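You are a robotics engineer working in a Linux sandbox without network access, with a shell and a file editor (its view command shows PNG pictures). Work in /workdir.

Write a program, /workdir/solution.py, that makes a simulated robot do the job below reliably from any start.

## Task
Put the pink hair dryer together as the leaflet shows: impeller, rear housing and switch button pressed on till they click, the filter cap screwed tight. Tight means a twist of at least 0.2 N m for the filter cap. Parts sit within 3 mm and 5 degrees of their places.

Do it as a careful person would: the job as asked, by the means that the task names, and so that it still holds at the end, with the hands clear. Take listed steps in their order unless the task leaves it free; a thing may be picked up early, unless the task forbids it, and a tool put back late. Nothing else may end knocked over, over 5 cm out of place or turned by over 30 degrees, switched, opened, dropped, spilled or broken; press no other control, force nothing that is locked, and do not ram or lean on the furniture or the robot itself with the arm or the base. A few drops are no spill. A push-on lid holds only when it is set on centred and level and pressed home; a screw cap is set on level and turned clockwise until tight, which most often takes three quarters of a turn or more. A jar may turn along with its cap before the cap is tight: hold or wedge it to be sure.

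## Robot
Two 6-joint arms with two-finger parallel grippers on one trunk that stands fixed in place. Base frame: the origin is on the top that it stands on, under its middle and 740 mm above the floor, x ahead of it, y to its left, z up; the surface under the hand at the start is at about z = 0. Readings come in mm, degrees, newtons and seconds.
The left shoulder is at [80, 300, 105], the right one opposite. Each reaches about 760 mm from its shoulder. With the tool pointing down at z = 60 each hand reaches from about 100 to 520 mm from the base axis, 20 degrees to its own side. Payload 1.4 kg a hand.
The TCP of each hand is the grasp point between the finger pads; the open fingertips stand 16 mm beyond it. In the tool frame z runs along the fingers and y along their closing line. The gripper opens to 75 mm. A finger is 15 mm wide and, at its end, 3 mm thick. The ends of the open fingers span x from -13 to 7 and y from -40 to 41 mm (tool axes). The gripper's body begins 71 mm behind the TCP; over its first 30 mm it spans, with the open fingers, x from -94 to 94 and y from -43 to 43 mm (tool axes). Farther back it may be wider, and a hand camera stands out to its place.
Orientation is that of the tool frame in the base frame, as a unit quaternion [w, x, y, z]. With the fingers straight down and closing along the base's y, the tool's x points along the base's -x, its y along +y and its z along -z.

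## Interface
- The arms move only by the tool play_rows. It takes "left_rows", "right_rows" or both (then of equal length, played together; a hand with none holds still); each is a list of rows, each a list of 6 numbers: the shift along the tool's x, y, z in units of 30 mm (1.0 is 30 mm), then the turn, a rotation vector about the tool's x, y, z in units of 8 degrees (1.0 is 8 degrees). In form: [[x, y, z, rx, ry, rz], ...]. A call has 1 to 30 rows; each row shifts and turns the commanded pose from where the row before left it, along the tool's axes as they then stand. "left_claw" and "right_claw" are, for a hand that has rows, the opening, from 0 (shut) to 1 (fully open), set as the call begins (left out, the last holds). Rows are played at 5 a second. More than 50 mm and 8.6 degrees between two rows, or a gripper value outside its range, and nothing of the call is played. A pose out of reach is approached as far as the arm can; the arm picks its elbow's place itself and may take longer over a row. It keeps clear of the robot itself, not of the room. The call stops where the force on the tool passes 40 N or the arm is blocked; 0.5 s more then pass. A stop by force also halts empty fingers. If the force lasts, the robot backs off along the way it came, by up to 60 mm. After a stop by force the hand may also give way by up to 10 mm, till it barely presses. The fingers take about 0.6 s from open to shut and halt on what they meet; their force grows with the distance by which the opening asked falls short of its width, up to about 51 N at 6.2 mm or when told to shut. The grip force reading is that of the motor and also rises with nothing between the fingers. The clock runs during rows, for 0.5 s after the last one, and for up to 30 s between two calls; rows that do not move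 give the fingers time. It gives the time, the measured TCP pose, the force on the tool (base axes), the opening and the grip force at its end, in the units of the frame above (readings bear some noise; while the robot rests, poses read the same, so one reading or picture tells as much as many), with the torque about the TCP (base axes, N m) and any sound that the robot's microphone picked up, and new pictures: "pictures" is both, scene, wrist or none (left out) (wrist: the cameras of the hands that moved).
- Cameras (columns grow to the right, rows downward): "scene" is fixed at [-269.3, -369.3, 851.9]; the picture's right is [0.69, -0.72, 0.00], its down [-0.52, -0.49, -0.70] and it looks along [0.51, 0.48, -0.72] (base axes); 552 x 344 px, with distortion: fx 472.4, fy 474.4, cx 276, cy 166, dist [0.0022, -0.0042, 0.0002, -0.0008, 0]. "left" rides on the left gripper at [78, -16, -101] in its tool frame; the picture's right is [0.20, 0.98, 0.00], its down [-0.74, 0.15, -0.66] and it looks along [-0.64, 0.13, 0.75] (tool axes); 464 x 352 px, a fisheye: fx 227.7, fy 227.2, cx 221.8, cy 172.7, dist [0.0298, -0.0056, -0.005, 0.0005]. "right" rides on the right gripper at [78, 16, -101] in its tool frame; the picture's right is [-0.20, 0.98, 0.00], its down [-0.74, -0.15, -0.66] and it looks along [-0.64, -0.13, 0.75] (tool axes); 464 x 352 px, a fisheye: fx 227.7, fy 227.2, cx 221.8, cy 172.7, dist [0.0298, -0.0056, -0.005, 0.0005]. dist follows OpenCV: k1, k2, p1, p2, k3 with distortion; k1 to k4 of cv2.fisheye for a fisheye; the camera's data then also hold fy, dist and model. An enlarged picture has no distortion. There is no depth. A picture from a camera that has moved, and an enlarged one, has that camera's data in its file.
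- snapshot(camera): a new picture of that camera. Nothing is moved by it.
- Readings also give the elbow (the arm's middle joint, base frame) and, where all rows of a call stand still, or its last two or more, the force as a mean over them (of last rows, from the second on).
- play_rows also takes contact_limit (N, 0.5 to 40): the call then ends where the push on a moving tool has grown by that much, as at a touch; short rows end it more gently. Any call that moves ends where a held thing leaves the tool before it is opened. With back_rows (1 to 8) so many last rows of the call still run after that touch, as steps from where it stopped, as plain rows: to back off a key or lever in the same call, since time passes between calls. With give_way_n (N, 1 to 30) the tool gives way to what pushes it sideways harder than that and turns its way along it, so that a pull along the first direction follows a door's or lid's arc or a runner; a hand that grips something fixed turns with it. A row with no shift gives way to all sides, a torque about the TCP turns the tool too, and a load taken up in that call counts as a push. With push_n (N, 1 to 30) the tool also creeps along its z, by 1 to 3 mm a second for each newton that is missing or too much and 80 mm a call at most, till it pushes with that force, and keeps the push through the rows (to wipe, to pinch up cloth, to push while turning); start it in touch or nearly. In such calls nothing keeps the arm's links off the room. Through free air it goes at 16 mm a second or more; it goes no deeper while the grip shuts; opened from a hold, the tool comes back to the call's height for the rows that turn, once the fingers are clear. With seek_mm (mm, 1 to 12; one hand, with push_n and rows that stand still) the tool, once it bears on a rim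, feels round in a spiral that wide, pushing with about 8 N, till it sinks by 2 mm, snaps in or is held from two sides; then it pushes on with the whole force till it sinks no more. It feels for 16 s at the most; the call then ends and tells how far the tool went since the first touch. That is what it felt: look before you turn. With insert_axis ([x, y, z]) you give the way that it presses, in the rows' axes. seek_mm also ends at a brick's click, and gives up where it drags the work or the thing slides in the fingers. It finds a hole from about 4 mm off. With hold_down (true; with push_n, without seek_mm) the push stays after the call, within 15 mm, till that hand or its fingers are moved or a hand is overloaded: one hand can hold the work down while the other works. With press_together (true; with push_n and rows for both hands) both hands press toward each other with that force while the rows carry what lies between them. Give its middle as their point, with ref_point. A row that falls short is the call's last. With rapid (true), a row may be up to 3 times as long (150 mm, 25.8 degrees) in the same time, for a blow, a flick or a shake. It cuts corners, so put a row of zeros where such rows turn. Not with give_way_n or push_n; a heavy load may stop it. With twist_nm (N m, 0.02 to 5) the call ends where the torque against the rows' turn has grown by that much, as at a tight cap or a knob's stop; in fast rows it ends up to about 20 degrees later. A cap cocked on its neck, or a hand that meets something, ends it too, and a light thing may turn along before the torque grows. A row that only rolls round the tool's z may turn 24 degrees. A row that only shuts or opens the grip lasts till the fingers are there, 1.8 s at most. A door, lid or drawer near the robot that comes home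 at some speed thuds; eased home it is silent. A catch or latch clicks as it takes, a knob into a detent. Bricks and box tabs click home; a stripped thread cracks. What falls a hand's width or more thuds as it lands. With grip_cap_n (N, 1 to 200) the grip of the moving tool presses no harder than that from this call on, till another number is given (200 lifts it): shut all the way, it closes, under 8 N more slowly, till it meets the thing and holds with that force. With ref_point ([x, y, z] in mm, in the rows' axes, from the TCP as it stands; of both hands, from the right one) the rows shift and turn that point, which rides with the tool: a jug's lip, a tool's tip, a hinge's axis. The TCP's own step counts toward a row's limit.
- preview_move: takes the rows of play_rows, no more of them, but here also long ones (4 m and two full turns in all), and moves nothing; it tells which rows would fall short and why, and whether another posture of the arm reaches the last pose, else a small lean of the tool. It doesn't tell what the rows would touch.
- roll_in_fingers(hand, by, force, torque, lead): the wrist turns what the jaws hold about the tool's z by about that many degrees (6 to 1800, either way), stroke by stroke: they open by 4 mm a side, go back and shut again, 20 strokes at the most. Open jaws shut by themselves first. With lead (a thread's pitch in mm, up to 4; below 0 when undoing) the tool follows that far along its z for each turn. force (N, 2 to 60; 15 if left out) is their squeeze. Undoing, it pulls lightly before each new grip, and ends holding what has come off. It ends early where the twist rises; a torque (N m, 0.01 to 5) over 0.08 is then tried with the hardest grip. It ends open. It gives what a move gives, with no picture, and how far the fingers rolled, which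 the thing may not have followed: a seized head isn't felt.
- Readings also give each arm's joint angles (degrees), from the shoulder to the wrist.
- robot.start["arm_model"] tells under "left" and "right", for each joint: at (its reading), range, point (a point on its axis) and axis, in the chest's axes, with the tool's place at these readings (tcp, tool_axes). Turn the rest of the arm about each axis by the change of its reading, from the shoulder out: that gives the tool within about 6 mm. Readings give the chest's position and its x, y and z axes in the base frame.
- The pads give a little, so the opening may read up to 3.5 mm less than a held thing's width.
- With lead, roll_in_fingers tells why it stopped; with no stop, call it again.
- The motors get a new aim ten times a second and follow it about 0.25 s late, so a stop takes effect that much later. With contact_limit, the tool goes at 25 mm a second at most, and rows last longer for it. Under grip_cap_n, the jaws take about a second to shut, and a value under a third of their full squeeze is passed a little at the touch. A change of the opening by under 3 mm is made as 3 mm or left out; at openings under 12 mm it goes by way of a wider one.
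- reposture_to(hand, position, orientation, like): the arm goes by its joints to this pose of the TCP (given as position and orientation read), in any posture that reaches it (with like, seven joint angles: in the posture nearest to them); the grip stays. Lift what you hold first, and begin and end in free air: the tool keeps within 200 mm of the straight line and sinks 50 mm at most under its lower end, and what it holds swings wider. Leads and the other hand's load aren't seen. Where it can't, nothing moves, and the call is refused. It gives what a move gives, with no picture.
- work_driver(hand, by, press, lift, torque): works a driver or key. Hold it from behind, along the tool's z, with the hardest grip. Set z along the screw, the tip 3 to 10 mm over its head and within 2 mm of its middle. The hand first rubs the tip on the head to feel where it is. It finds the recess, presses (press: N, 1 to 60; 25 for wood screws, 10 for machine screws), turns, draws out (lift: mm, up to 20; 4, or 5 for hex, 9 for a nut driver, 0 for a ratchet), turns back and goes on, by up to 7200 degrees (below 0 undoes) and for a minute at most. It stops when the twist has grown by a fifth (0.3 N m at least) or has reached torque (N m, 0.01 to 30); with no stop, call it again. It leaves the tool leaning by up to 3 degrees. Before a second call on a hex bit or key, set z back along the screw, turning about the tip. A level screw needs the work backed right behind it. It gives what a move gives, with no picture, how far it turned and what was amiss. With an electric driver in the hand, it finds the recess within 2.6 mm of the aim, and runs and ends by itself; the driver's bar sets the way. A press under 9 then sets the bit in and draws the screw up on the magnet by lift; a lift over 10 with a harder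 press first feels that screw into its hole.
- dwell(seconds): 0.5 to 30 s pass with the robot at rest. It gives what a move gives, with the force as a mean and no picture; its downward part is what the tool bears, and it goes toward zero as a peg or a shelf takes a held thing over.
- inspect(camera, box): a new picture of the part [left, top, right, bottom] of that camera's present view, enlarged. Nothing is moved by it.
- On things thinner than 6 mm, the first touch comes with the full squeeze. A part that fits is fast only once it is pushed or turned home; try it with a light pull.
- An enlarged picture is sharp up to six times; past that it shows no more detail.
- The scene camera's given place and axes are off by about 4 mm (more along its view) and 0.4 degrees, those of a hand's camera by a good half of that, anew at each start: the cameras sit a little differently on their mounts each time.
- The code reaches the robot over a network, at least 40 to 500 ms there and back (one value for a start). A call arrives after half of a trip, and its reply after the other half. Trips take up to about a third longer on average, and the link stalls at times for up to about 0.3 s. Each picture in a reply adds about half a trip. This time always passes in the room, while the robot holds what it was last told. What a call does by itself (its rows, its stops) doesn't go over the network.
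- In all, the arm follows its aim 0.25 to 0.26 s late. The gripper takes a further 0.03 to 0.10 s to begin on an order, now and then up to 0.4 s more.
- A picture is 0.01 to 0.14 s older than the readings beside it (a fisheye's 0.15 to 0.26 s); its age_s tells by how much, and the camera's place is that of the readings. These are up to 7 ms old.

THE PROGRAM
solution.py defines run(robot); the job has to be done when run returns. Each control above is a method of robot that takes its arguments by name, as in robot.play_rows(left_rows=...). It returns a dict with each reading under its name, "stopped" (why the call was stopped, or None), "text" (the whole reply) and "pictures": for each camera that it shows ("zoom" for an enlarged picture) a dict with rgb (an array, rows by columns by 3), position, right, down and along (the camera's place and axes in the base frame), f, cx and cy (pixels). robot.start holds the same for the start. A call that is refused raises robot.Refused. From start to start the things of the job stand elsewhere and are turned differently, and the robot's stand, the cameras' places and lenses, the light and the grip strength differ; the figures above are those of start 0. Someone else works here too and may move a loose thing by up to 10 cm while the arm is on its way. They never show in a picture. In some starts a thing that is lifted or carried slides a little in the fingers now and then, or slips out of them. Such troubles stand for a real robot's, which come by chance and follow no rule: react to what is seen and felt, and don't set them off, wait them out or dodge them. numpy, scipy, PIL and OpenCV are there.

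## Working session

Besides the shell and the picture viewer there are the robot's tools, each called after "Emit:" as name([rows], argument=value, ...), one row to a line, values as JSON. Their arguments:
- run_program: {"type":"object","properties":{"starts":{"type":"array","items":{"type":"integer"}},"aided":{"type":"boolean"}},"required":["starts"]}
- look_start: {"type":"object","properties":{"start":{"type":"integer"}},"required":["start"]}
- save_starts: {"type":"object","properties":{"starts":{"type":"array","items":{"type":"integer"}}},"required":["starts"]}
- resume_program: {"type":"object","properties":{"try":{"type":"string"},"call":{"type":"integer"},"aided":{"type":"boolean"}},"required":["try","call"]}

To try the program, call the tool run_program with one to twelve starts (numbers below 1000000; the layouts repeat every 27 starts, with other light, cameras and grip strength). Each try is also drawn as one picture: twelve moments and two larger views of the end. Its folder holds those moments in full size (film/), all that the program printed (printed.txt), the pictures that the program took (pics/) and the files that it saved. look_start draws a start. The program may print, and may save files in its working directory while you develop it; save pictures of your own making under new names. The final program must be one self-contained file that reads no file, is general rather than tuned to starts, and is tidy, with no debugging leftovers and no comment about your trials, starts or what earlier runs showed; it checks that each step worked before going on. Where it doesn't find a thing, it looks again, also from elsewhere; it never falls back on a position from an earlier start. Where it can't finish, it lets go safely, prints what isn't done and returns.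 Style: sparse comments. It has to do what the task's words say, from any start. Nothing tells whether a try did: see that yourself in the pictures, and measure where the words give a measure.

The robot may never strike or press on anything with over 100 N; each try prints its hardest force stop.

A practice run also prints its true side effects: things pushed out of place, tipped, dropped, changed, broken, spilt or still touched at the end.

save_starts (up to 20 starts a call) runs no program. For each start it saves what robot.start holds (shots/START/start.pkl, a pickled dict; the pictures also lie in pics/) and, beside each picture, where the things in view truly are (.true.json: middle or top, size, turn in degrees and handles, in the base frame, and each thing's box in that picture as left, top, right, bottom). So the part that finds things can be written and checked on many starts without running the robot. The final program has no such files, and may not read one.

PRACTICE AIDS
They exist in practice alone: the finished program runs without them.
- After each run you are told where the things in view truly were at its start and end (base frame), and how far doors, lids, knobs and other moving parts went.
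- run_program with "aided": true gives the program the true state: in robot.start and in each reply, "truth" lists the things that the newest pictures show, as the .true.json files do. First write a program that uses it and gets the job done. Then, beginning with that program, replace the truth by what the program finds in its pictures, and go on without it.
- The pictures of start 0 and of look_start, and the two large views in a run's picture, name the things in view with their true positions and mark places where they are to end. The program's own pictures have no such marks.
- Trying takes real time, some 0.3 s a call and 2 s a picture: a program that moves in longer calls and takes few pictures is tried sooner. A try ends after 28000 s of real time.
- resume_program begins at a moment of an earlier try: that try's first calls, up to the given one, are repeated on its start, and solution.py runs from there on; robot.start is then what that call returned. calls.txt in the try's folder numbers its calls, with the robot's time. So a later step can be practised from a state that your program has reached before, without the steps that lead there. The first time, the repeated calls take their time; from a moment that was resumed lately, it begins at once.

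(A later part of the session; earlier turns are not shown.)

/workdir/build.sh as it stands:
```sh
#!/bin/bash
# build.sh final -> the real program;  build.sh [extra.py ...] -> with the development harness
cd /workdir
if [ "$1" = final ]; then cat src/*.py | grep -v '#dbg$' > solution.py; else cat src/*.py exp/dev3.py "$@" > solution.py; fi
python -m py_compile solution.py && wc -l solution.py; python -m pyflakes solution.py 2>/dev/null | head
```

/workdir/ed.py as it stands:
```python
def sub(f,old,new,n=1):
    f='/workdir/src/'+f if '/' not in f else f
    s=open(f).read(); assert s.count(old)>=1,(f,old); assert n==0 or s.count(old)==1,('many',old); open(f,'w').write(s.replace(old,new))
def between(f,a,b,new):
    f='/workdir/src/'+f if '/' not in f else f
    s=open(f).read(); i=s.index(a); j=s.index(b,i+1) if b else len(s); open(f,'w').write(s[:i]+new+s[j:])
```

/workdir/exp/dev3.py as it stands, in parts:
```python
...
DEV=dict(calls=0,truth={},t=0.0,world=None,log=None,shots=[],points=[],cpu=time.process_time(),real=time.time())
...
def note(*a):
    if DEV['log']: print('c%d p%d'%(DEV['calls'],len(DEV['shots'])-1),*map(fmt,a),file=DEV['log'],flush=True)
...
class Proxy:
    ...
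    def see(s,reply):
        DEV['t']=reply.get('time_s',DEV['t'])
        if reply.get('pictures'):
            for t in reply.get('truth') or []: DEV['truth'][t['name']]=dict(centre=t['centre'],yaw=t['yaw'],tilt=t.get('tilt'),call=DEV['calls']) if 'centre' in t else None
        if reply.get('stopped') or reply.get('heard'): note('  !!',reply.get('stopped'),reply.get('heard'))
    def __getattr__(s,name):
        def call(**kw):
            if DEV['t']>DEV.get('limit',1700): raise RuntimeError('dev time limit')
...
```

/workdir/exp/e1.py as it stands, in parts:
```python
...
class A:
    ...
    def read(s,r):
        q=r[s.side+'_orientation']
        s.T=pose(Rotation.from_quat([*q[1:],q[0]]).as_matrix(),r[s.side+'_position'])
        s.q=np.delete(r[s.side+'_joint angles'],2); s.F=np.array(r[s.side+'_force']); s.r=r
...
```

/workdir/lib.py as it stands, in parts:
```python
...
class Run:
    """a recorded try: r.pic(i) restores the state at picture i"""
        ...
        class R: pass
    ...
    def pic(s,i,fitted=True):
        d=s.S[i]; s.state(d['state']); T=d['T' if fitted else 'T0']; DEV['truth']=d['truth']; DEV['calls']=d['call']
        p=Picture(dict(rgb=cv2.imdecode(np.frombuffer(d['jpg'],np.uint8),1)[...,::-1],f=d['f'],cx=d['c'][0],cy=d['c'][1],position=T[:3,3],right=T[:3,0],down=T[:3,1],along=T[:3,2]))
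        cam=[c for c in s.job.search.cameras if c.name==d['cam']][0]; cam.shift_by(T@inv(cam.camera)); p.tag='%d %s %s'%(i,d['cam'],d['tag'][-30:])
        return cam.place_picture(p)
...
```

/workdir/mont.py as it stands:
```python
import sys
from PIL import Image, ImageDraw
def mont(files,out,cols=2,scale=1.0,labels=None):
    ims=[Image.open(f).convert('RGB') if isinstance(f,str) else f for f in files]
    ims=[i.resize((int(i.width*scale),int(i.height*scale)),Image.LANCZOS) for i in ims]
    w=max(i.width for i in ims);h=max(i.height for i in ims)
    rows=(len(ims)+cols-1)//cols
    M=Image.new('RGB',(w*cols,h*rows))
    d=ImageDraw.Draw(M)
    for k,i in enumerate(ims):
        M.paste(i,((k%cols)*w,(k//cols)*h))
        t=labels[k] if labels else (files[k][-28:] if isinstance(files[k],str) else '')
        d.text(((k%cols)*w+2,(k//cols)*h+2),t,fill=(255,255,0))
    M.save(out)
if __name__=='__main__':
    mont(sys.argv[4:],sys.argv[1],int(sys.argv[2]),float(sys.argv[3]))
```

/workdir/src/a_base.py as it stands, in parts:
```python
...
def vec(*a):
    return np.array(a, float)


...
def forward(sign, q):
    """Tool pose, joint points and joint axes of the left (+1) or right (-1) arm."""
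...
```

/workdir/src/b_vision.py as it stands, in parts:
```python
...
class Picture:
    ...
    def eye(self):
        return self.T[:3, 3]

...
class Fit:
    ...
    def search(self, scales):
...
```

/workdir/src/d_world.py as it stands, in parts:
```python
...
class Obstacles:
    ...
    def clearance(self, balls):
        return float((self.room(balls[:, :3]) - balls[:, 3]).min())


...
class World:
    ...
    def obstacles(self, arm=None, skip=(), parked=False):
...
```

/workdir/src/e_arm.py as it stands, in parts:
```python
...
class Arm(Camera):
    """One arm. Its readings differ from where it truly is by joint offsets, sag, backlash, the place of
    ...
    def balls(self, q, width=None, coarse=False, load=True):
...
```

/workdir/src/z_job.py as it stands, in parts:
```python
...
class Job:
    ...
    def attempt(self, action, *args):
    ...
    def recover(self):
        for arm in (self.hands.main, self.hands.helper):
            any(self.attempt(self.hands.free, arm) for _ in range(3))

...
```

View /workdir/view/a.png

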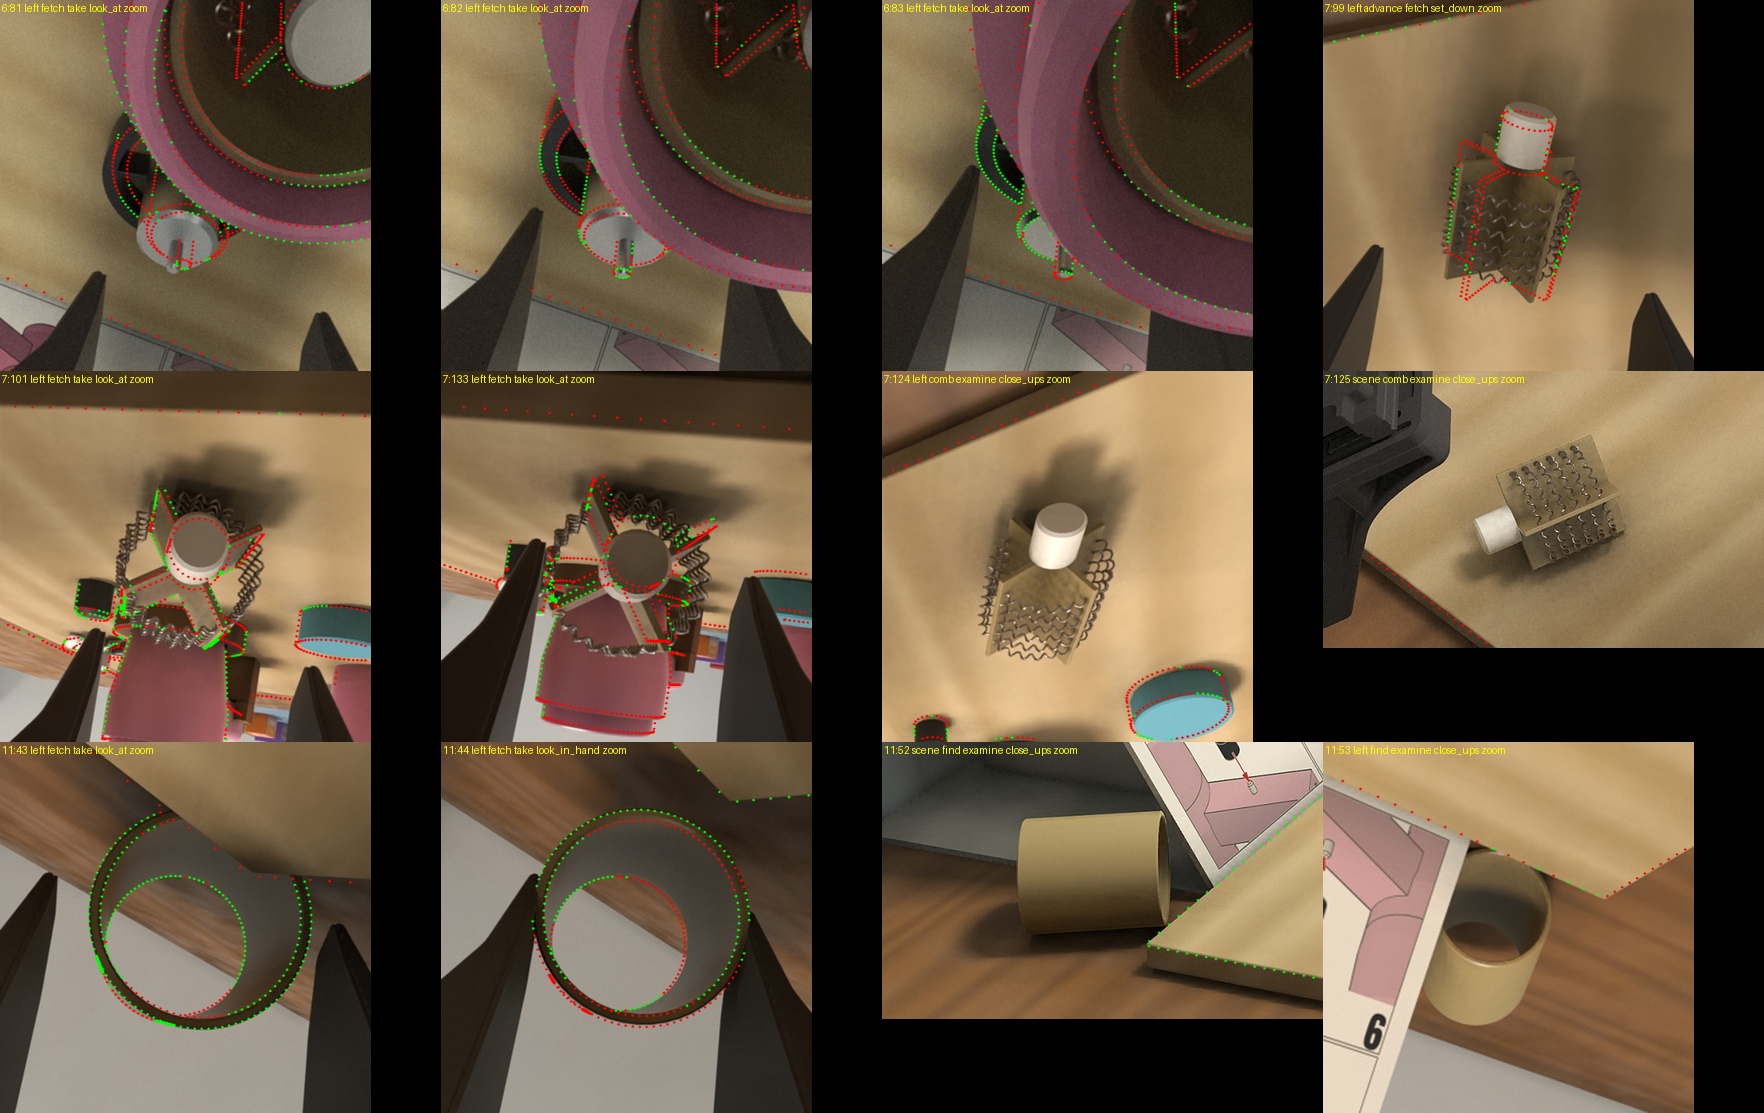

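```bash
cd /workdir && for s in 0 2 4 5; do echo "== $s"; grep -v -E "focus|sight" runs/019_start$s/log.txt | grep -B7 -A3 -E "TROUBLE (out of|no free|the fingers)" | cut -c1-200; done
```

```text
== 0
c272 p129     miss [2.26 -5.32 7.35] 2.25 [0.00 0.00]
c273 p129     miss [0.58 -1.09 7.82] 1.22 [0.00 0.00]
c274 p129     miss [-0.24 -0.34 8.89] 0.95 [0.00 0.00]
c275 p129     miss [-0.49 0.07 7.63] 0.56 [0.00 0.00]
c276 p129     miss [-0.64 -1.15 4.41] 0.48 [0.00 0.00]
c277 p129     miss [-0.59 0.54 -5.08] 0.29 [0.00 0.00]
c279 p129   closed 41.40 3.60 [1.24 -3.23 0.04] [-4.40 2.02 -0.62] tilt 36/36 err [-2.32 0.33 1.64] old
c279 p129 TROUBLE out of the left arm's reach
c281 p130    held 0.88 (0.69 0.96 0.75) [0.09 -1.11 -0.38 -3.13 0.36 0.13] tilt 36/32 err [-2.30 2.50 1.87]
c284 p132    held 0.77 (0.60 0.96 0.74) [0.95 -0.26 -0.10 0.24 -0.22 0.00] tilt 1/2 err [-1.73 0.21 0.26]
c286 p132   down [-0.60 -1.05 2.63] tilt 1/2 err [0.68 1.21 -29.8] old
== 2
c299 p149    look 1.14 (0.89 0.99 0.87) [0.74 -0.97 0.85 -1.01 0.71 0.01] tilt 0/0 err [1.06 -0.24 1.97]
c301 p150    look 1.20 (0.93 0.99 1.00) [-0.12 -0.10 -0.02 -0.24 -0.02 0.00] tilt 0/0 err [1.80 -1.21 2.82]
c301 p150     miss [-1.31 -1.92 -7.02] 0.81 [0.00 0.00]
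c302 p150     miss [-0.50 0.58 -0.34] 0.23 [0.00 0.00]
c303 p150     miss [0.81 0.57 -0.64] 0.64 [0.07 0.00]
c304 p150   closed 41.30 6.40 [0.08 0.40 0.57] [0.92 1.04 -0.24] tilt 0/0 err [1.68 -1.31 2.80] old
c306 p151    held 1.15 (0.89 0.98 0.92) [0.15 -0.10 -0.35 -2.02 -0.41 0.03] tilt 1/1 err [1.40 -0.98 2.60]
c306 p151 TROUBLE no free way for the left arm
c308 p152    held 1.14 (0.89 0.98 0.92) [-0.03 0.03 -0.01 -0.42 -0.28 0.02] tilt 2/1 err [1.38 -1.44 2.34]
c311 p154    held 1.13 (0.88 0.98 0.91) [-0.07 -0.04 0.20 0.99 -0.61 -0.02] tilt 1/3 err [0.05 1.47 2.28]
c313 p154   down [0.86 -0.27 3.30] tilt 2/3 err [1.39 -2.98 -19.5] old
== 4
c347 p152     miss [-3.09 0.15 -11.4] 1.75 [0.00 0.00]
c348 p152     miss [-1.71 -0.05 -8.10] 0.93 [0.00 0.00]
c349 p152     miss [0.04 0.76 -2.97] 0.22 [0.00 0.00]
c350 p152     miss [1.46 0.07 7.58] 0.91 [0.00 0.00]
c351 p152     miss [-2.63 -0.85 -1.69] 0.44 [0.00 0.00]
c352 p152     miss [2.57 0.59 0.75] 0.91 [0.09 0.00]
c354 p152   closed 0.00 0.10 [-0.68 -0.10 0.51] [-11.4 -0.81 -8.87] tilt 0/0 err [3.67 2.01 0.11] old
c354 p152 TROUBLE the fingers missed the lint filter
c356 p152 -- checkpoint t=396 cpu=38 real=1021
c364 p159   examine lint filter False [640.6 -212.2 21.2] 0.75 (right scene) 0.82
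c366 p161   examine lint filter False [671.8 -204.9 7.20] 0.43 (scene right) 0.82
== 5
c349 p189     miss [56.1 48.7 -46.9] 26.18 [0.00 0.00]
c350 p189     miss [37.3 40.3 -42.3] 19.48 [0.00 0.00]
c351 p189     miss [26.6 30.7 -33.3] 14.65 [0.00 0.00]
c352 p189     miss [19.4 24.2 -28.2] 11.26 [0.00 0.00]
c353 p189     miss [14.5 18.0 -22.5] 8.98 [0.00 0.00]
c354 p189     miss [12.4 15.2 -18.1] 7.02 [0.00 0.00]
c356 p189   closed 0.00 40.50 [1.84 -2.62 0.95] [-12.5 -14.5 -11.9] tilt 0/0 err [0.83 -0.34 -1.05] old
c356 p189 TROUBLE the fingers missed the rear housing
c358 p189 -- checkpoint t=470 cpu=118 real=1144
c366 p196   examine rear housing False [299.9 -28.2 48.2] 0.87 (right scene) 1.09
c366 p196  found rear housing 1.09 tilt 0/0 err [1.81 2.88 -0.89]
```

```bash
cd /workdir && cat > st.py <<'EOF'
"""st.py RUN: one line per start and part"""
import sys,glob,re
for f in sorted(glob.glob('runs/%03d_start*/log.txt'%int(sys.argv[1])),key=lambda f:int(re.search(r'start(\d+)',f)[1])):
    out=[];cur=None
    for l in open(f):
        m=re.search(r'PUT IN \w+ (\w+) \w+ h\S+ lean(\d+)',l)
        if m: cur=dict(n=m[1][:4],lean=m[2],g=0,p=0,x=''); out.append(cur)
        if not cur: continue
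        if ' gauge ' in l: cur['g']+=1
        if ' peck ' in l: cur['p']+=1
        m=re.search(r' press (\d+) .*snap',l)
        if m: cur['x']+=' S'+m[1]
        m=re.search(r'tamped (\d+)',l)
        if m: cur['x']+=' T'+m[1]
        m=re.search(r'on dryer (\S+) AT \[(\S+) (\S+) (\S+)\]',l)
        if m: cur['x']+=' %s@%s'%(m[1][1:] if m[1][0]=='0' else m[1],m[4])
        m=re.search(r'turned (\d+)',l)
        if m: cur['t']=m[1]
    print(re.search(r'start(\d+)',f)[1],' | '.join('%s L%s g%d p%d%s%s'%(c['n'],c['lean'],c['g'],c['p'],c['x'],' '+c['t']+'d' if 't' in c else '') for c in out))
EOF
python st.py 19
```

```text
0 line L25 g3 p1 1.13@12.2 | core L25 g6 p1 1.20@12.5 | moto L24 g5 p1 .85@73.5 | impe L27 g5 p1 S25 .80@108.6 | hous L31 g6 p1 S20 .80@72.0 | filt L26 g4 p1 .76@143.6 T8 .79@137.4 | cap L30 g3 p1 .83@141.7 336d | butt L25 g5 p1 S15 .98@59.1
1 line L25 g3 p1 1.20@12.1 | core L24 g4 p1 1.34@12.4 | moto L24 g5 p1 .95@73.5 | impe L26 g5 p1 S20 .86@109.0 | hous L31 g5 p1 S20 .82@71.6 | filt L26 g5 p1 .84@144.2 T8 .82@137.9 | cap L25 g3 p1 .87@141.6 339d | butt L25 g4 p1 S20 .87@59.4
2 line L25 g7 p2 1.13@12.1 | core L24 g9 p2 1.25@12.7 | moto L24 g3 p1 .95@73.5 | impe L26 g5 p1 S15 .79@109.5 | hous L30 g5 p1 S20 .77@72.0 | filt L27 g9 p2 .85@137.4 | cap L25 g3 p1 .81@141.6 339d | butt L40 g5 p1 S15 .69@58.9
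3 line L25 g5 p1 1.24@12.2 | core L24 g9 p2 1.27@12.0 | moto L25 g5 p1 .98@73.5 | impe L27 g5 p1 S20 .82@107.1 | hous L31 g6 p1 S25 .84@72.4 | filt L26 g5 p1 .69@145.1 T8 .70@137.9 | cap L45 g27 p8
4 line L25 g4 p1 1.21@12.1 | core L24 g6 p1 1.36@12.3 | moto L24 g5 p1 .98@73.5 | impe L26 g5 p1 S25 .95@109.1 | hous L25 g6 p1 S20 .83@71.8 | filt L37 g5 p1 .77@145.5 T8 .82@137.7 | cap L25 g3 p1 .91@141.7 339d | butt L25 g3 p1 S15 .72@59.7
5 line L36 g5 p1 1.18@12.5 | core L24 g4 p1 1.34@13.1 | moto L24 g5 p1 .98@73.7 | impe L26 g5 p1 S20 .78@109.7 | hous L30 g5 p1 S25 .79@71.9 | filt L27 g5 p1 .77@140.6 T8 .83@137.5 | cap L25 g5 p1 .85@141.8 336d | butt L25 g4 p1 S15 .83@59.0
6 line L25 g9 p2 1.13@12.2 | core L24 g4 p1 1.28@12.9
7 line L25 g5 p1 1.13@11.8
8 line L24 g3 p1 1.09@12.1 | core L24 g6 p1 1.20@12.6 | moto L23 g5 p1 .67@72.7 | impe L26 g21 p6 S25 .58@108.0 | hous L30 g4 p1 S20 .77@72.1 | filt L27 g5 p1 .81@145.3 T8 .81@137.6 | cap L25 g3 p1 .86@141.6 336d | butt L40 g5 p1 S15 .69@57.7
10 
11 
13 line L30 g4 p1 1.22@12.1 | core L24 g5 p1 1.29@12.7 | moto L24 g5 p1 1.01@73.5 | impe L26 g9 p2 S20 .86@109.4 | hous L30 g5 p1 S20 .82@71.8 | filt L26 g3 p1 .82@137.4 | cap L25 g8 p2 .86@141.8 336d | butt L25 g5 p1 S25 .96@59.6
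```

```bash
cd /workdir && grep -E "^c3(2[6-9]|3|4)[0-9]* " runs/019_start5/log.txt | grep -E "^c3[0-9][0-9] " | cut -c1-220 | tail -22; echo; grep -E "^c2(6[3-9]|7[0-2]) " runs/019_start0/log.txt | cut -c1-220; echo;  grep -E "^c3(39|4[0-7]) " runs/019_start4/log.txt | cut -c1-220; grep -rhi -o -E ".{60}(short|reach).{80}" runs/00*/printed.txt runs/01[0-4]*/log.txt 2>/dev/null | sort | uniq -c | sort -rn | head -8
```

```text
c326 p181     miss [-0.52 -0.43 -0.59] 0.29 [0.06 0.00]
c327 p181   closed 50.70 52.40 [0.02 0.47 -0.05] [-0.23 1.15 -0.94] tilt 19/19 err [0.23 1.06 -0.10] old
c329 p182    held 1.09 (0.72 0.97 0.84) [-0.26 -0.78 1.03 -0.05 -0.06 -0.02] tilt 19/19 err [0.74 1.35 0.29]
c331 p183    sight left 0.89 70.25 1.64 [0.76 -0.22 -1.64 0.16 -0.06 0.18]
c332 p184    held 1.08 (0.71 0.96 0.84) [-0.01 0.04 0.06 -0.03 -0.00 -0.01] tilt 19/19 err [0.12 0.46 0.04]
c338 p184   down [0.24 -0.78 0.26] tilt 6/19 err [161.9 -0.88 3.08] old
c341 p185   set down 1.06 tilt 0/0 err [-0.59 1.01 -0.71]
c341 p185 -- checkpoint t=438 cpu=117 real=1107
c341 p185 FETCH rear housing (0.63 left h73 lean30 world30 az-6 open75 cost0.1) False
c343 p186    sight left 0.81 73.26 1.58 [-0.12 -1.08 0.67 -0.32 0.04 0.32]
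c344 p187    look 1.12 (0.74 0.97 0.76) [1.15 -1.88 -0.38 -0.73 0.07 0.01] tilt 0/0 err [-0.59 1.01 -0.71]
c346 p188    look 1.11 (0.73 0.97 0.76) [0.30 0.04 0.31 -0.35 -0.02 0.03] tilt 0/0 err [0.56 -0.87 -1.10]
c349 p189    look 1.07 (0.71 0.95 0.80) [-0.03 0.49 -0.27 -0.31 0.06 0.00] tilt 0/0 err [0.86 -0.83 -0.78]
c349 p189     miss [56.1 48.7 -46.9] 26.18 [0.00 0.00]

c263 p123 -- checkpoint t=292 cpu=29 real=838
c264 p124    focus left 0.48 106.32 [-0.01 1.91 -0.05 -0.05 0.12 0.35]
c265 p125    focus right 0.44 121.79 [-0.22 -0.10 -0.13 -0.17 0.01 0.07]
c265 p125   on dryer 0.80 AT [-0.33 -0.26 72.0] [0.04 -0.31] TRUE [-1 1 72.0] t0 body t0
c265 p125 -- checkpoint t=292 cpu=29 real=840
c265 p125 FETCH lint filter False (5.52 left h17 lean50 world19 az-19 open66 cost0.6 [391.2 310.7 14.0] [0.00 0.00 1.00] left h17 lean50 world50 az-2 open66 cost0.9)
c267 p126    sight left 0.86 71.50 1.23 [0.43 1.42 0.78 0.23 -0.13 0.11]
c268 p127    look 0.72 (0.56 0.98 0.80) [-1.63 3.56 -0.30 2.94 2.38 1.88] tilt 34/36 err [-0.32 -1.29 2.01]
c270 p128    look 0.74 (0.58 0.98 0.79) [-0.37 -0.56 0.45 -0.22 -0.05 -0.04] tilt 37/36 err [-1.95 2.27 1.72]
c272 p129    look 0.85 (0.67 0.97 0.76) [-0.00 -1.38 -0.52 -0.67 -0.03 -0.05] tilt 36/36 err [-2.32 1.71 2.16]
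c272 p129     miss [2.26 -5.32 7.35] 2.25 [0.00 0.00]

c339 p147    focus right 0.56 131.03 [0.30 -0.04 1.16 -0.15 0.04 0.32]
c340 p148    focus left 0.47 95.48 [0.05 -0.40 0.07 0.17 -0.02 0.07]
c340 p148   on dryer 0.83 AT [0.25 0.11 71.8] [0.57 0.11] TRUE [-1 0 72.0] t0 body t0
c340 p148 -- checkpoint t=370 cpu=37 real=977
c340 p148 FETCH lint filter (0.65 right h17 lean30 world31 az6 open66 cost0.2) False
c342 p149    sight right 0.90 64.51 0.86 [0.70 0.87 1.80 0.17 -0.31 0.04]
c343 p150    look 0.84 (0.65 0.96 0.92) [1.33 -1.27 0.03 -0.26 0.24 -0.01] tilt 1/0 err [-2.11 2.61 0.49]
c345 p151    look 0.75 (0.59 0.97 0.87) [1.87 0.25 -0.43 -0.19 1.84 0.13] tilt 0/0 err [-0.77 1.34 0.53]
c347 p152    look 0.77 (0.60 0.92 0.87) [2.57 0.42 0.02 0.06 -0.57 -0.02] tilt 0/0 err [1.10 1.59 0.09]
c347 p152     miss [-3.09 0.15 -11.4] 1.75 [0.00 0.00]
      1 t: row 1 (row 1: joint 4 at its end (1 is at the shoulder); short by 194.0 mm and 0.0 degrees; no clear posture reaches the last pose from here)'
      1 : 'row 1 (row 1: joint 4 at its end (1 is at the shoulder); short by 194.0 mm and 0.0 degrees; no clear posture reaches the last pose from here)'
```

```bash
cd /workdir && python - <<'EOF'
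from ed import *
sub('exp/dev3.py',"""        if reply.get('stopped') or reply.get('heard'): note('  !!',reply.get('stopped'),reply.get('heard'))
""","""        if reply.get('stopped') or reply.get('heard'): note('  !!',reply.get('stopped'),reply.get('heard'))
        if DEV.get('text') and DEV['calls']: note('  text',repr(reply.get('text')),[k for k in reply if not k.startswith(('left','right','chest'))],len(reply))
""")
EOF
cat > exp/only.py <<'EOF'
def assemble(self):
    w=self.world
    odd=[p for p in w.parts if p.T is not None and p.tilt>4 and p.name in('rear housing','lint filter')] or [w.part('lint filter')]
    DEV['text']=True
    send=Arm.send
    def logged(arm,aims,**kw):
        r=send(arm,aims,**kw); note('  sent',len(aims),'aim',aims[-1],'lead',aims[-1]-arm.q); return r
    Arm.send=logged
    for part in odd[:1]:
        for _ in range(2):
            if part.state=='held': break
            if not self.attempt(self.advance,part): self.recover()
Job.assemble=assemble
EOF
./build.sh exp/only.py
```

```text
2332 solution.py
```

Emit:
run_program(starts=[0,4,5], aided=true)

```text
start 0: the program ran to its end; ended at 139 s after 98 calls; force stops 0; side effects: none; picture: runs/020_start0/film.png
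truly, at the start (base frame, mm): mica liner middle [291.0, 229.0, 44.0], turned -167.0 degrees; heater core middle [419.0, 418.0, 22.0], turned 8.0 degrees; dryer motor middle [138.0, 96.0, 37.0], turned 136.0 degrees; lint filter middle [262.0, -185.0, 18.0], turned -46.0 degrees; dryer impeller middle [144.0, 180.0, 25.0], turned 166.0 degrees; rear housing middle [382.0, 30.0, 52.0], turned 85.0 degrees; filter cap middle [389.0, -171.0, 24.0], turned 158.0 degrees; switch button middle [128.0, -23.0, 22.0], turned 6.0 degrees; dryer body middle [281.0, 79.0, 55.0], turned -94.0 degrees; dryer board middle [297.0, 96.0, 30.0], turned -94.0 degrees; dryer leaflet middle [561.0, 79.0, 133.0], turned -94.0 degrees
truly, at the end (base frame, mm): mica liner middle [291.0, 229.0, 44.0], turned -167.0 degrees; heater core middle [419.0, 418.0, 22.0], turned 8.0 degrees; dryer motor middle [138.0, 96.0, 37.0], turned 136.0 degrees; lint filter middle [205.0, -98.0, 22.0], turned 72.0 degrees; dryer impeller middle [144.0, 180.0, 25.0], turned 166.0 degrees; rear housing middle [382.0, 30.0, 52.0], turned 85.0 degrees; filter cap middle [389.0, -171.0, 24.0], turned 158.0 degrees; switch button middle [128.0, -23.0, 22.0], turned 6.0 degrees; dryer body middle [281.0, 79.0, 55.0], turned -94.0 degrees; dryer board middle [297.0, 96.0, 30.0], turned -94.0 degrees
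Not done: mica liner, heater core, dryer motor, dryer impeller, rear housing, lint filter, filter cap, switch button.

start 4: the program ran to its end; ended at 104 s after 89 calls; force stops 0; side effects: none; picture: runs/020_start4/film.png
truly, at the start (base frame, mm): mica liner middle [87.0, 40.0, 25.0], turned 55.0 degrees; heater core middle [268.0, -159.0, 43.0], turned 164.0 degrees; dryer motor middle [278.0, -42.0, 37.0], turned 2.0 degrees; lint filter middle [650.0, -205.0, 22.0], turned 34.0 degrees; dryer impeller middle [177.0, -85.0, 25.0], turned 134.0 degrees; rear housing middle [480.0, -49.0, 52.0], turned 92.0 degrees; filter cap middle [585.0, -138.0, 24.0], turned 129.0 degrees; switch button middle [308.0, -197.0, 22.0], turned -155.0 degrees; dryer body middle [394.0, -129.0, 55.0], turned -38.0 degrees; dryer board middle [389.0, -106.0, 30.0], turned -38.0 degrees; dryer leaflet middle [542.0, 114.0, 133.0], turned -38.0 degrees
truly, at the end (base frame, mm): mica liner middle [87.0, 40.0, 25.0], turned 55.0 degrees; heater core middle [268.0, -159.0, 43.0], turned 164.0 degrees; dryer motor middle [278.0, -42.0, 37.0], turned 2.0 degrees; lint filter middle [214.0, 63.0, 22.0], turned 94.0 degrees; dryer impeller middle [177.0, -85.0, 25.0], turned 134.0 degrees; rear housing middle [480.0, -49.0, 52.0], turned 92.0 degrees; filter cap middle [585.0, -138.0, 24.0], turned 129.0 degrees; switch button middle [308.0, -197.0, 22.0], turned -155.0 degrees; dryer body middle [394.0, -129.0, 55.0], turned -38.0 degrees; dryer board middle [389.0, -106.0, 30.0], turned -38.0 degrees
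Not done: mica liner, heater core, dryer motor, dryer impeller, rear housing, lint filter, filter cap, switch button.

start 5: the program ran to its end; ended at 241 s after 160 calls; force stops 0; side effects: none; picture: runs/020_start5/film.png
truly, at the start (base frame, mm): mica liner middle [633.0, 270.0, 44.0], turned 36.0 degrees; heater core middle [424.0, 268.0, 43.0], turned -65.0 degrees; dryer motor middle [518.0, 266.0, 37.0], turned -31.0 degrees; lint filter middle [414.0, 134.0, 22.0], turned 64.0 degrees; dryer impeller middle [539.0, 376.0, 20.0], turned 131.0 degrees; rear housing middle [131.0, -37.0, 47.0], turned 45.0 degrees; filter cap middle [204.0, -75.0, 24.0], turned 53.0 degrees; switch button middle [142.0, 92.0, 22.0], turned 128.0 degrees; dryer body middle [326.0, 161.0, 55.0], turned -133.0 degrees; dryer board middle [349.0, 164.0, 30.0], turned -133.0 degrees; dryer leaflet middle [550.0, -14.0, 133.0], turned -132.0 degrees
truly, at the end (base frame, mm): mica liner middle [633.0, 270.0, 44.0], turned 36.0 degrees; heater core middle [424.0, 268.0, 43.0], turned -65.0 degrees; dryer motor middle [518.0, 266.0, 37.0], turned -31.0 degrees; lint filter middle [414.0, 134.0, 22.0], turned 64.0 degrees; dryer impeller middle [539.0, 376.0, 20.0], turned 131.0 degrees; rear housing middle [131.0, -37.0, 47.0], turned 45.0 degrees; filter cap middle [204.0, -75.0, 24.0], turned 53.0 degrees; switch button middle [142.0, 92.0, 22.0], turned 128.0 degrees; dryer body middle [326.0, 161.0, 55.0], turned -133.0 degrees; dryer board middle [349.0, 164.0, 30.0], turned -133.0 degrees; dryer leaflet middle [550.0, -14.0, 133.0], turned -132.0 degrees
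Trouble: the fingers missed the rear housing.
Not done: mica liner, heater core, dryer motor, dryer impeller, rear housing, lint filter, filter cap, switch button.
```

```bash
cd /workdir && grep -m2 " text " runs/020_start5/log.txt | cut -c1-1500; echo; cat runs/020_start*/log.txt | grep " text " | sed -E 's/^c[0-9]+ p[0-9]+//; s/-?[0-9]+(\.[0-9]+)?/N/g' | awk '{gsub(/\\n/,"\n"); print}' | sort | uniq -c | sort -rn | cut -c1-330 | tail -22
```

```text
c133 p102   text "time_s: 214.8\nleft_position: [149.8, -20.5, 159.4]\nleft_orientation: [0.014, 0.869, 0.494, -0.005]\nleft_force: [-1.0, 3.9, -2.7]\nleft_wrist_torque: [-0.04, -0.03, 0.02]\nleft_width: 75.0\nleft_finger_force: 0.1\nleft_joint angles: [79.4, 19.9, 0.0, 73.1, 85.3, 90.0, -41.4]\nleft_elbow: [79.8, 191.9, 353.1]\nleft hand out of reach, approached as far as the arm can: row 27 (row 27: the arm would meet the other arm; short by 8.0 mm and 2.0 degrees)\nright_position: [132.3, -179.8, 321.4]\nright_orientation: [0.354, -0.446, 0.799, 0.195]\nright_force: [0.0, -0.5, 2.0]\nright_wrist_torque: [-0.04, 0.03, -0.02]\nright_width: 75.0\nright_finger_force: 0.0\nright_joint angles: [61.1, -40.0, 0.0, 88.0, 84.4, 92.2, 1.7]\nright_elbow: [-12.1, -431.1, 307.0]\nleft joints allow a turn about the tool's z of: [0.0, -170.0]\nchest position: [-0.1, -0.1, 105.0]\nchest axes: [[1.0, 0.0, 0.0], [0.0, 1.0, 0.0], [0.0, 0.0, 1.0]]" (stopped text time_s truth pictures) 25
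c134 p102   text '0.58 times; it has an f, cx and cy of its own' (stopped text 0.58 times; it has an f, cx and cy of its own truth pictures) 5

     69 right_joint angles: [N, N, N, N, N, N, N]
     69 right_force: [N, N, N]
     69 right_finger_force: N
     69 right_elbow: [N, N, N]
     69 left_wrist_torque: [N, N, N]
     69 left_width: N
     69 left_position: [N, N, N]
     69 left_orientation: [N, N, N, N]
     69 left_joint angles: [N, N, N, N, N, N, N]
     69 left_force: [N, N, N]
     69 left_finger_force: N
     69 left_elbow: [N, N, N]
     69 chest position: [N, N, N]
     69 chest axes: [[N, N, N], [N, N, N], [N, N, N]]" (stopped text time_s truth pictures) N
     69    text "time_s: N
     45    text 'N times; it has an f, cx and cy of its own' (stopped text N times; it has an f, cx and cy of its own truth pictures) N
     36 left joints allow a turn about the tool's z of: [N, N]
     33 right joints allow a turn about the tool's z of: [N, N]
     12 right_mean force: [N, N, N]
     12 left_mean force: [N, N, N]
      9 left hand out of reach, approached as far as the arm can: row N (row N: the arm would meet the other arm; short by N mm and N degrees)
      4 left hand out of reach, approached as far as the arm can: row N (row N: joint N at its end (N is at the shoulder); short by N mm and N degrees)
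```

```bash
cd /workdir && cat > t.py <<'EOF'
import re,sys
for s in (5,0,4):
    print('==',s); n=0
    L=open(f'runs/020_start{s}/log.txt').read().split('\n')
    for i,l in enumerate(L):
        if 'FETCH' in l or 'closed' in l: print(l[:200])
        m=re.search(r'out of reach.*?\)\\n',l)
        if m: print(l[:10],m[0][44:],re.search(r'left_joint angles: (.*?\])',l)[1], L[i+1][10:] if 'sent' in L[i+1] else '')
        elif s==4 and ' sent ' in l: print(l[:150])
EOF
python t.py; grep -E "examine|found" runs/020_start5/log.txt | cut -c1-120 | awk '{print $3,$4,$5,$6,$NF}' | uniq -c -w 22
```

```text
== 5
c132 p102 FETCH rear housing False (4.72 left h73 lean20 world1 az-54 open75 cost0.6 [339.8 36.9 14.0] [0.00 0.00 1.00] left h73 lean20 world20 az-2 open75 cost0.0)
c133 p102  an: row 27 (row 27: the arm would meet the other arm; short by 8.0 mm and 2.0 degrees)\n [79.4, 19.9, 0.0, 73.1, 85.3, 90.0, -41.4]   sent 30 aim [84.4 24.4 69.2 86.3 88.8 -46.1] lead [4.99 4.53 -3.90 0.97 -1.25 -4.68]
c136 p104  an: row 4 (row 4: the arm would meet the other arm; short by 7.0 mm and 1.0 degrees)\n [79.3, 20.0, 0.0, 77.6, 81.2, 89.6, -41.5]   sent 8 aim [84.8 23.0 80.8 76.0 87.8 -46.3] lead [5.47 2.98 3.21 -5.23 -1.76 -4.75]
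c138 p105  an: row 8 (row 8: the arm would meet the other arm; short by 6.0 mm and 1.0 degrees)\n [79.3, 20.0, 0.0, 80.3, 78.8, 89.6, -40.7]   sent 12 aim [84.8 23.2 85.1 71.3 87.7 -46.3] lead [5.56 3.21 4.83 -7.45 -1.93 -5.59]
c140 p106  an: row 6 (row 6: the arm would meet the other arm; short by 4.0 mm and 1.0 degrees)\n [79.7, 19.5, 0.0, 82.3, 77.3, 89.6, -40.7]   sent 8 aim [85.0 23.3 86.2 70.2 87.7 -46.2] lead [5.33 3.78 3.85 -7.11 -1.88 -5.51]
c141 p106  an: row 6 (row 6: the arm would meet the other arm; short by 7.0 mm and 2.0 degrees)\n [79.7, 19.3, 0.0, 82.3, 77.0, 89.6, -40.9]   sent 7 aim [85.1 23.4 86.2 70.1 87.7 -46.3] lead [5.38 4.04 3.95 -6.83 -1.94 -5.35]
c142 p106  an: row 5 (row 5: the arm would meet the other arm; short by 3.0 mm and 1.0 degrees)\n [79.8, 19.3, 0.0, 82.6, 77.1, 89.6, -40.6]   sent 7 aim [85.2 23.4 86.3 70.1 87.6 -46.3] lead [5.39 4.13 3.70 -7.04 -2.02 -5.70]
c143 p106  an: row 6 (row 6: the arm would meet the other arm; short by 8.0 mm and 2.0 degrees)\n [79.6, 19.3, 0.0, 82.9, 77.0, 89.3, -40.8]   sent 7 aim [85.2 23.5 86.4 70.0 87.5 -46.4] lead [5.61 4.18 3.48 -6.97 -1.76 -5.55]
c144 p106  an: row 6 (row 6: the arm would meet the other arm; short by 7.0 mm and 1.0 degrees)\n [79.7, 19.0, 0.0, 82.9, 77.1, 89.3, -40.8]   sent 7 aim [85.3 23.6 86.4 69.9 87.5 -46.4] lead [5.54 4.52 3.52 -7.13 -1.80 -5.61]
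c145 p106  an: row 6 (row 6: the arm would meet the other arm; short by 5.0 mm and 1.0 degrees)\n [79.9, 19.0, 0.0, 83.5, 76.4, 89.3, -41.3]   sent 7 aim [85.3 23.6 86.5 69.9 87.4 -46.5] lead [5.39 4.63 3.00 -6.51 -1.86 -5.17]
c146 p106   closed 0.00 37.10 [0.51 -0.88 1.18] [31.7 1.16 -28.5] tilt 18/19 err [-0.39 0.32 1.21] old
c148 p106  an: row 2 (row 2: joint 4 at its end (1 is at the shoulder); short by 7.0 mm and 2.0 degrees)\n [73.6, 15.6, 0.0, 78.2, 86.7, 89.9, -37.4]   sent 7 aim [80.4 21.3 71.6 86.7 91.2 -42.6] lead [6.79 5.66 -6.62 -0.01 1.33 -5.17]
c149 p106  an: row 8 (row 8: joint 4 at its end (1 is at the shoulder); short by 12.0 mm and 3.0 degrees)\n [48.7, -8.6, 0.0, 85.9, 87.3, 90.2, -21.7]   sent 19 aim [16.4 -41.3 89.6 82.6 91.2 1.29] lead [-32.3 -32.8 3.67 -4.67 0.98 23.0]
c157 p113  an: row 4 (row 4: joint 4 at its end (1 is at the shoulder); short by 7.0 mm and 4.0 degrees)\n [59.4, -2.6, 0.0, 93.1, 87.4, 89.3, -28.8]   sent 13 aim [16.3 -41.4 89.6 82.5 88.9 1.35] lead [-43.1 -38.8 -3.50 -4.88 -0.42 30.1]
c159 p114  an: row 2 (row 2: joint 4 at its end (1 is at the shoulder); short by 15.0 mm and 7.0 degrees)\n [62.4, -2.0, 0.0, 96.2, 87.5, 88.8, -32.1]   sent 16 aim [16.3 -41.5 86.4 82.5 91.1 1.41] lead [-46.2 -39.4 -9.70 -5.02 2.31 33.5]
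== 0
c42 p30 FETCH lint filter False (5.72 right h17 lean25 world11 az-122 open66 cost1.5 [284.2 -103.3 14.0] [0.00 0.00 1.00] right h17 lean25 world25 az4 open66 cost0.1)
c56 p35   closed 41.70 3.80 [0.22 -0.56 0.69] [-0.07 -0.09 -0.15] tilt 36/36 err [-3.35 1.40 2.66] old
c66 p39 FETCH lint filter (0.06 left h17 lean25 world25 az1 open66 cost0.1) False
c82 p44   closed 41.10 6.40 [-0.71 2.13 -0.03] [0.85 0.97 0.45] tilt 0/0 err [-3.31 -0.76 -0.39] old
== 4
c59 p45 FETCH lint filter (1.15 right h17 lean35 world36 az6 open66 cost0.2) False
c60 p45   sent 4 aim [55.7 -39.3 87.0 85.0 90.7 0.66] lead [1.76 0.57 -1.73 1.77 1.98 1.86]
c62 p46   sent 25 aim [8.19 38.9 63.6 37.4 87.2 -6.07] lead [-0.52 -1.11 1.34 -1.19 0.73 0.63]
c65 p48   sent 6 aim [9.21 47.3 57.0 36.4 87.8 -5.82] lead [-0.09 1.21 -1.13 -0.39 0.76 0.38]
c67 p49   sent 6 aim [8.76 52.0 52.0 38.5 87.7 -6.88] lead [-0.34 1.30 -1.08 0.57 0.62 -0.58]
c69 p50   sent 3 aim [8.58 52.5 54.6 35.8 87.8 -6.99] lead [-0.52 1.20 0.97 -1.03 0.71 -0.69]
c70 p50   sent 2 aim [8.56 52.5 52.5 35.8 87.8 -6.99] lead [-0.63 1.11 -1.33 -0.75 0.41 -0.59]
c71 p50   sent 2 aim [8.61 51.9 53.3 35.4 87.7 -6.69] lead [-0.52 0.30 -0.04 -1.11 0.43 -0.29]
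c72 p50   sent 2 aim [8.50 52.0 52.8 37.7 87.6 -6.68] lead [-0.52 0.54 -0.35 0.59 0.41 -0.39]
c73 p50   sent 2 aim [8.54 52.5 54.6 35.8 87.5 -6.99] lead [-0.49 0.89 1.61 -1.44 0.22 -0.69]
c74 p50   sent 2 aim [8.53 52.1 54.6 35.7 86.5 -7.00] lead [-0.44 0.51 1.56 -1.28 -0.43 -0.60]
c75 p50   sent 9 aim [8.54 52.1 54.6 35.8 86.4 -7.00] lead [-0.51 0.14 1.36 -0.87 -0.55 -0.60]
c75 p50   closed 41.70 4.10 [-1.14 0.01 0.68] [0.57 0.64 2.14] tilt 0/0 err [-1.85 0.58 0.93] old
c76 p50   sent 6 aim [8.84 53.2 44.7 44.7 86.7 -6.69] lead [-0.23 0.88 -1.28 1.44 -0.23 -0.39]
c78 p51   sent 10 aim [8.84 53.2 44.7 44.7 86.7 -6.69] lead [-0.29 0.41 -0.34 0.80 -0.32 -0.39]
c80 p52   sent 27 aim [68.0 5.71 118.5 17.9 85.6 -8.32] lead [0.11 0.34 1.57 -1.10 -0.07 -0.72]
c83 p54   sent 6 aim [66.7 7.79 122.6 11.7 85.4 -8.27] lead [-0.60 0.72 1.22 -1.18 -0.35 -0.68]
c84 p54   sent 4 aim [66.7 8.27 123.4 10.5 85.1 -8.35] lead [-0.43 1.07 1.30 -0.63 -0.33 -0.55]
c85 p54   sent 6 aim [66.7 8.27 123.4 10.5 85.1 -8.35] lead [-0.23 0.84 0.88 -0.54 -0.07 -0.44]
c86 p54   sent 12 aim [65.7 -5.47 120.6 24.2 84.4 -9.24] lead [-0.29 -1.07 -1.58 1.20 -0.31 -0.64]
c88 p55   sent 16 aim [35.7 -40.9 86.8 85.0 90.6 0.60] lead [1.33 -0.33 -1.16 1.30 0.73 0.71]
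      1 examine rear housing False 1.16
      1 found rear housing 1.16 -2.52]
      1 examine mica liner False 1.09
      1 found mica liner 1.09 -0.19]
      1 examine filter cap False 1.00
      1 found filter cap 1.00 -1.23]
      4 examine heater core False 0.00
      1 examine dryer motor False 1.03
      1 found dryer motor 1.03 -0.72]
      2 examine lint filter False 0.81
      1 found lint filter 0.81 0.15]
      1 examine dryer impeller False 1.10
      1 found dryer impeller 1.10 3.29]
      1 examine switch button False 1.03
      1 found switch button 1.03 -0.49]
      1 examine heater core True 0.29
      4 examine heater core False 0.22
      2 examine heater core True 0.26
      4 examine heater core False 0.42
      2 examine heater core True 0.31
      4 examine heater core False 0.31
      2 examine heater core True 0.33
      4 examine heater core False 0.29
      2 examine heater core True 0.34
      2 examine heater core False 0.27
      1 found heater core 1.03 -0.16]
      1 examine rear housing False 1.03
      1 found rear housing 1.03 3.25]
```

```bash
cd /workdir && cat > t.py <<'EOF'
from lib import *
r=Run(20,5); p=r.pic(106); w=r.w; L,R=w.arms
for a in w.arms: print(a.x[:6]); a.x[:]=0; a.local=np.eye(4)
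qr=vec(61.1,-40,88,84.4,92.2,1.7)
for ql in (vec(79.4,19.9,73.1,85.3,90,-41.4),vec(79.3,20,77.6,81.2,89.6,-41.5),vec(79.7,19,82.9,77.1,89.3,-40.8),vec(84.4,24.4,69.2,86.3,88.8,-46.1)):
    A,B=L.balls(ql),R.balls(qr); D=cdist(A[:,:3],B[:,:3])-A[:,3:]-B[:,3]; i,j=np.unravel_index(D.argmin(),D.shape)
    print(D.min(),i-len(A),j-len(B),A[i],B[j], 'post',w.obstacles().clearance(A[A[:,3]>20]),forward(1,ql)[1][3:5])
print(forward(-1,qr)[1])
import shutil; shutil.copy(sorted(glob.glob('runs/020_start5/film/*'))[-2],'view/a.png'); print(sorted(glob.glob('runs/020_start5/film/*')))
EOF
python t.py
```

```text
[ 0.03 -0.13 -1.77  0.56 -0.24 -3.85]
[ 0.15 -0.24  0.04  0.74  1.01  2.01]
40.30922777625112 -3 -37 [125.79 -51.56 400.33  46.  ] [  86.36 -124.63  435.35    3.8 ] post 77.27007502311815 [[125.79 -51.56 400.33]
 [126.2  -53.72 326.36]]
42.35244007246321 -2 -81 [127.33 -56.32 306.17  50.  ] [ 105.62 -145.74  314.05    0.  ] post 77.2375530581923 [[127.04 -54.8  380.15]
 [127.33 -56.32 306.17]]
47.37189101028619 -2 -81 [124.25 -53.56 288.82  50.  ] [ 105.62 -145.74  314.05    0.  ] post 77.56783723945752 [[124.02 -52.29 362.81]
 [124.25 -53.56 288.82]]
12.763327685225203 -3 -47 [ 96.82 -75.54 389.92  46.  ] [  88.33 -134.99  404.58    3.05] post 75.92123856683078 [[ 96.82 -75.54 389.92]
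 [ 96.83 -75.67 315.92]]
[[  60.   -300.    105.  ]
 [  69.67 -282.49  105.  ]
 [ -12.35 -431.05  307.24]
 [  56.24 -306.81  515.76]
 [  82.65 -258.96  465.86]
 [  82.65 -258.96  465.86]]
['runs/020_start5/film/00_0s.png', 'runs/020_start5/film/01_19s.png', 'runs/020_start5/film/02_29s.png', 'runs/020_start5/film/03_49s.png', 'runs/020_start5/film/04_65s.png', 'runs/020_start5/film/05_84s.png', 'runs/020_start5/film/06_99s.png', 'runs/020_start5/film/07_131s.png', 'runs/020_start5/film/08_147s.png', 'runs/020_start5/film/09_186s.png', 'runs/020_start5/film/10_215s.png', 'runs/020_start5/film/11_241s.png']
```

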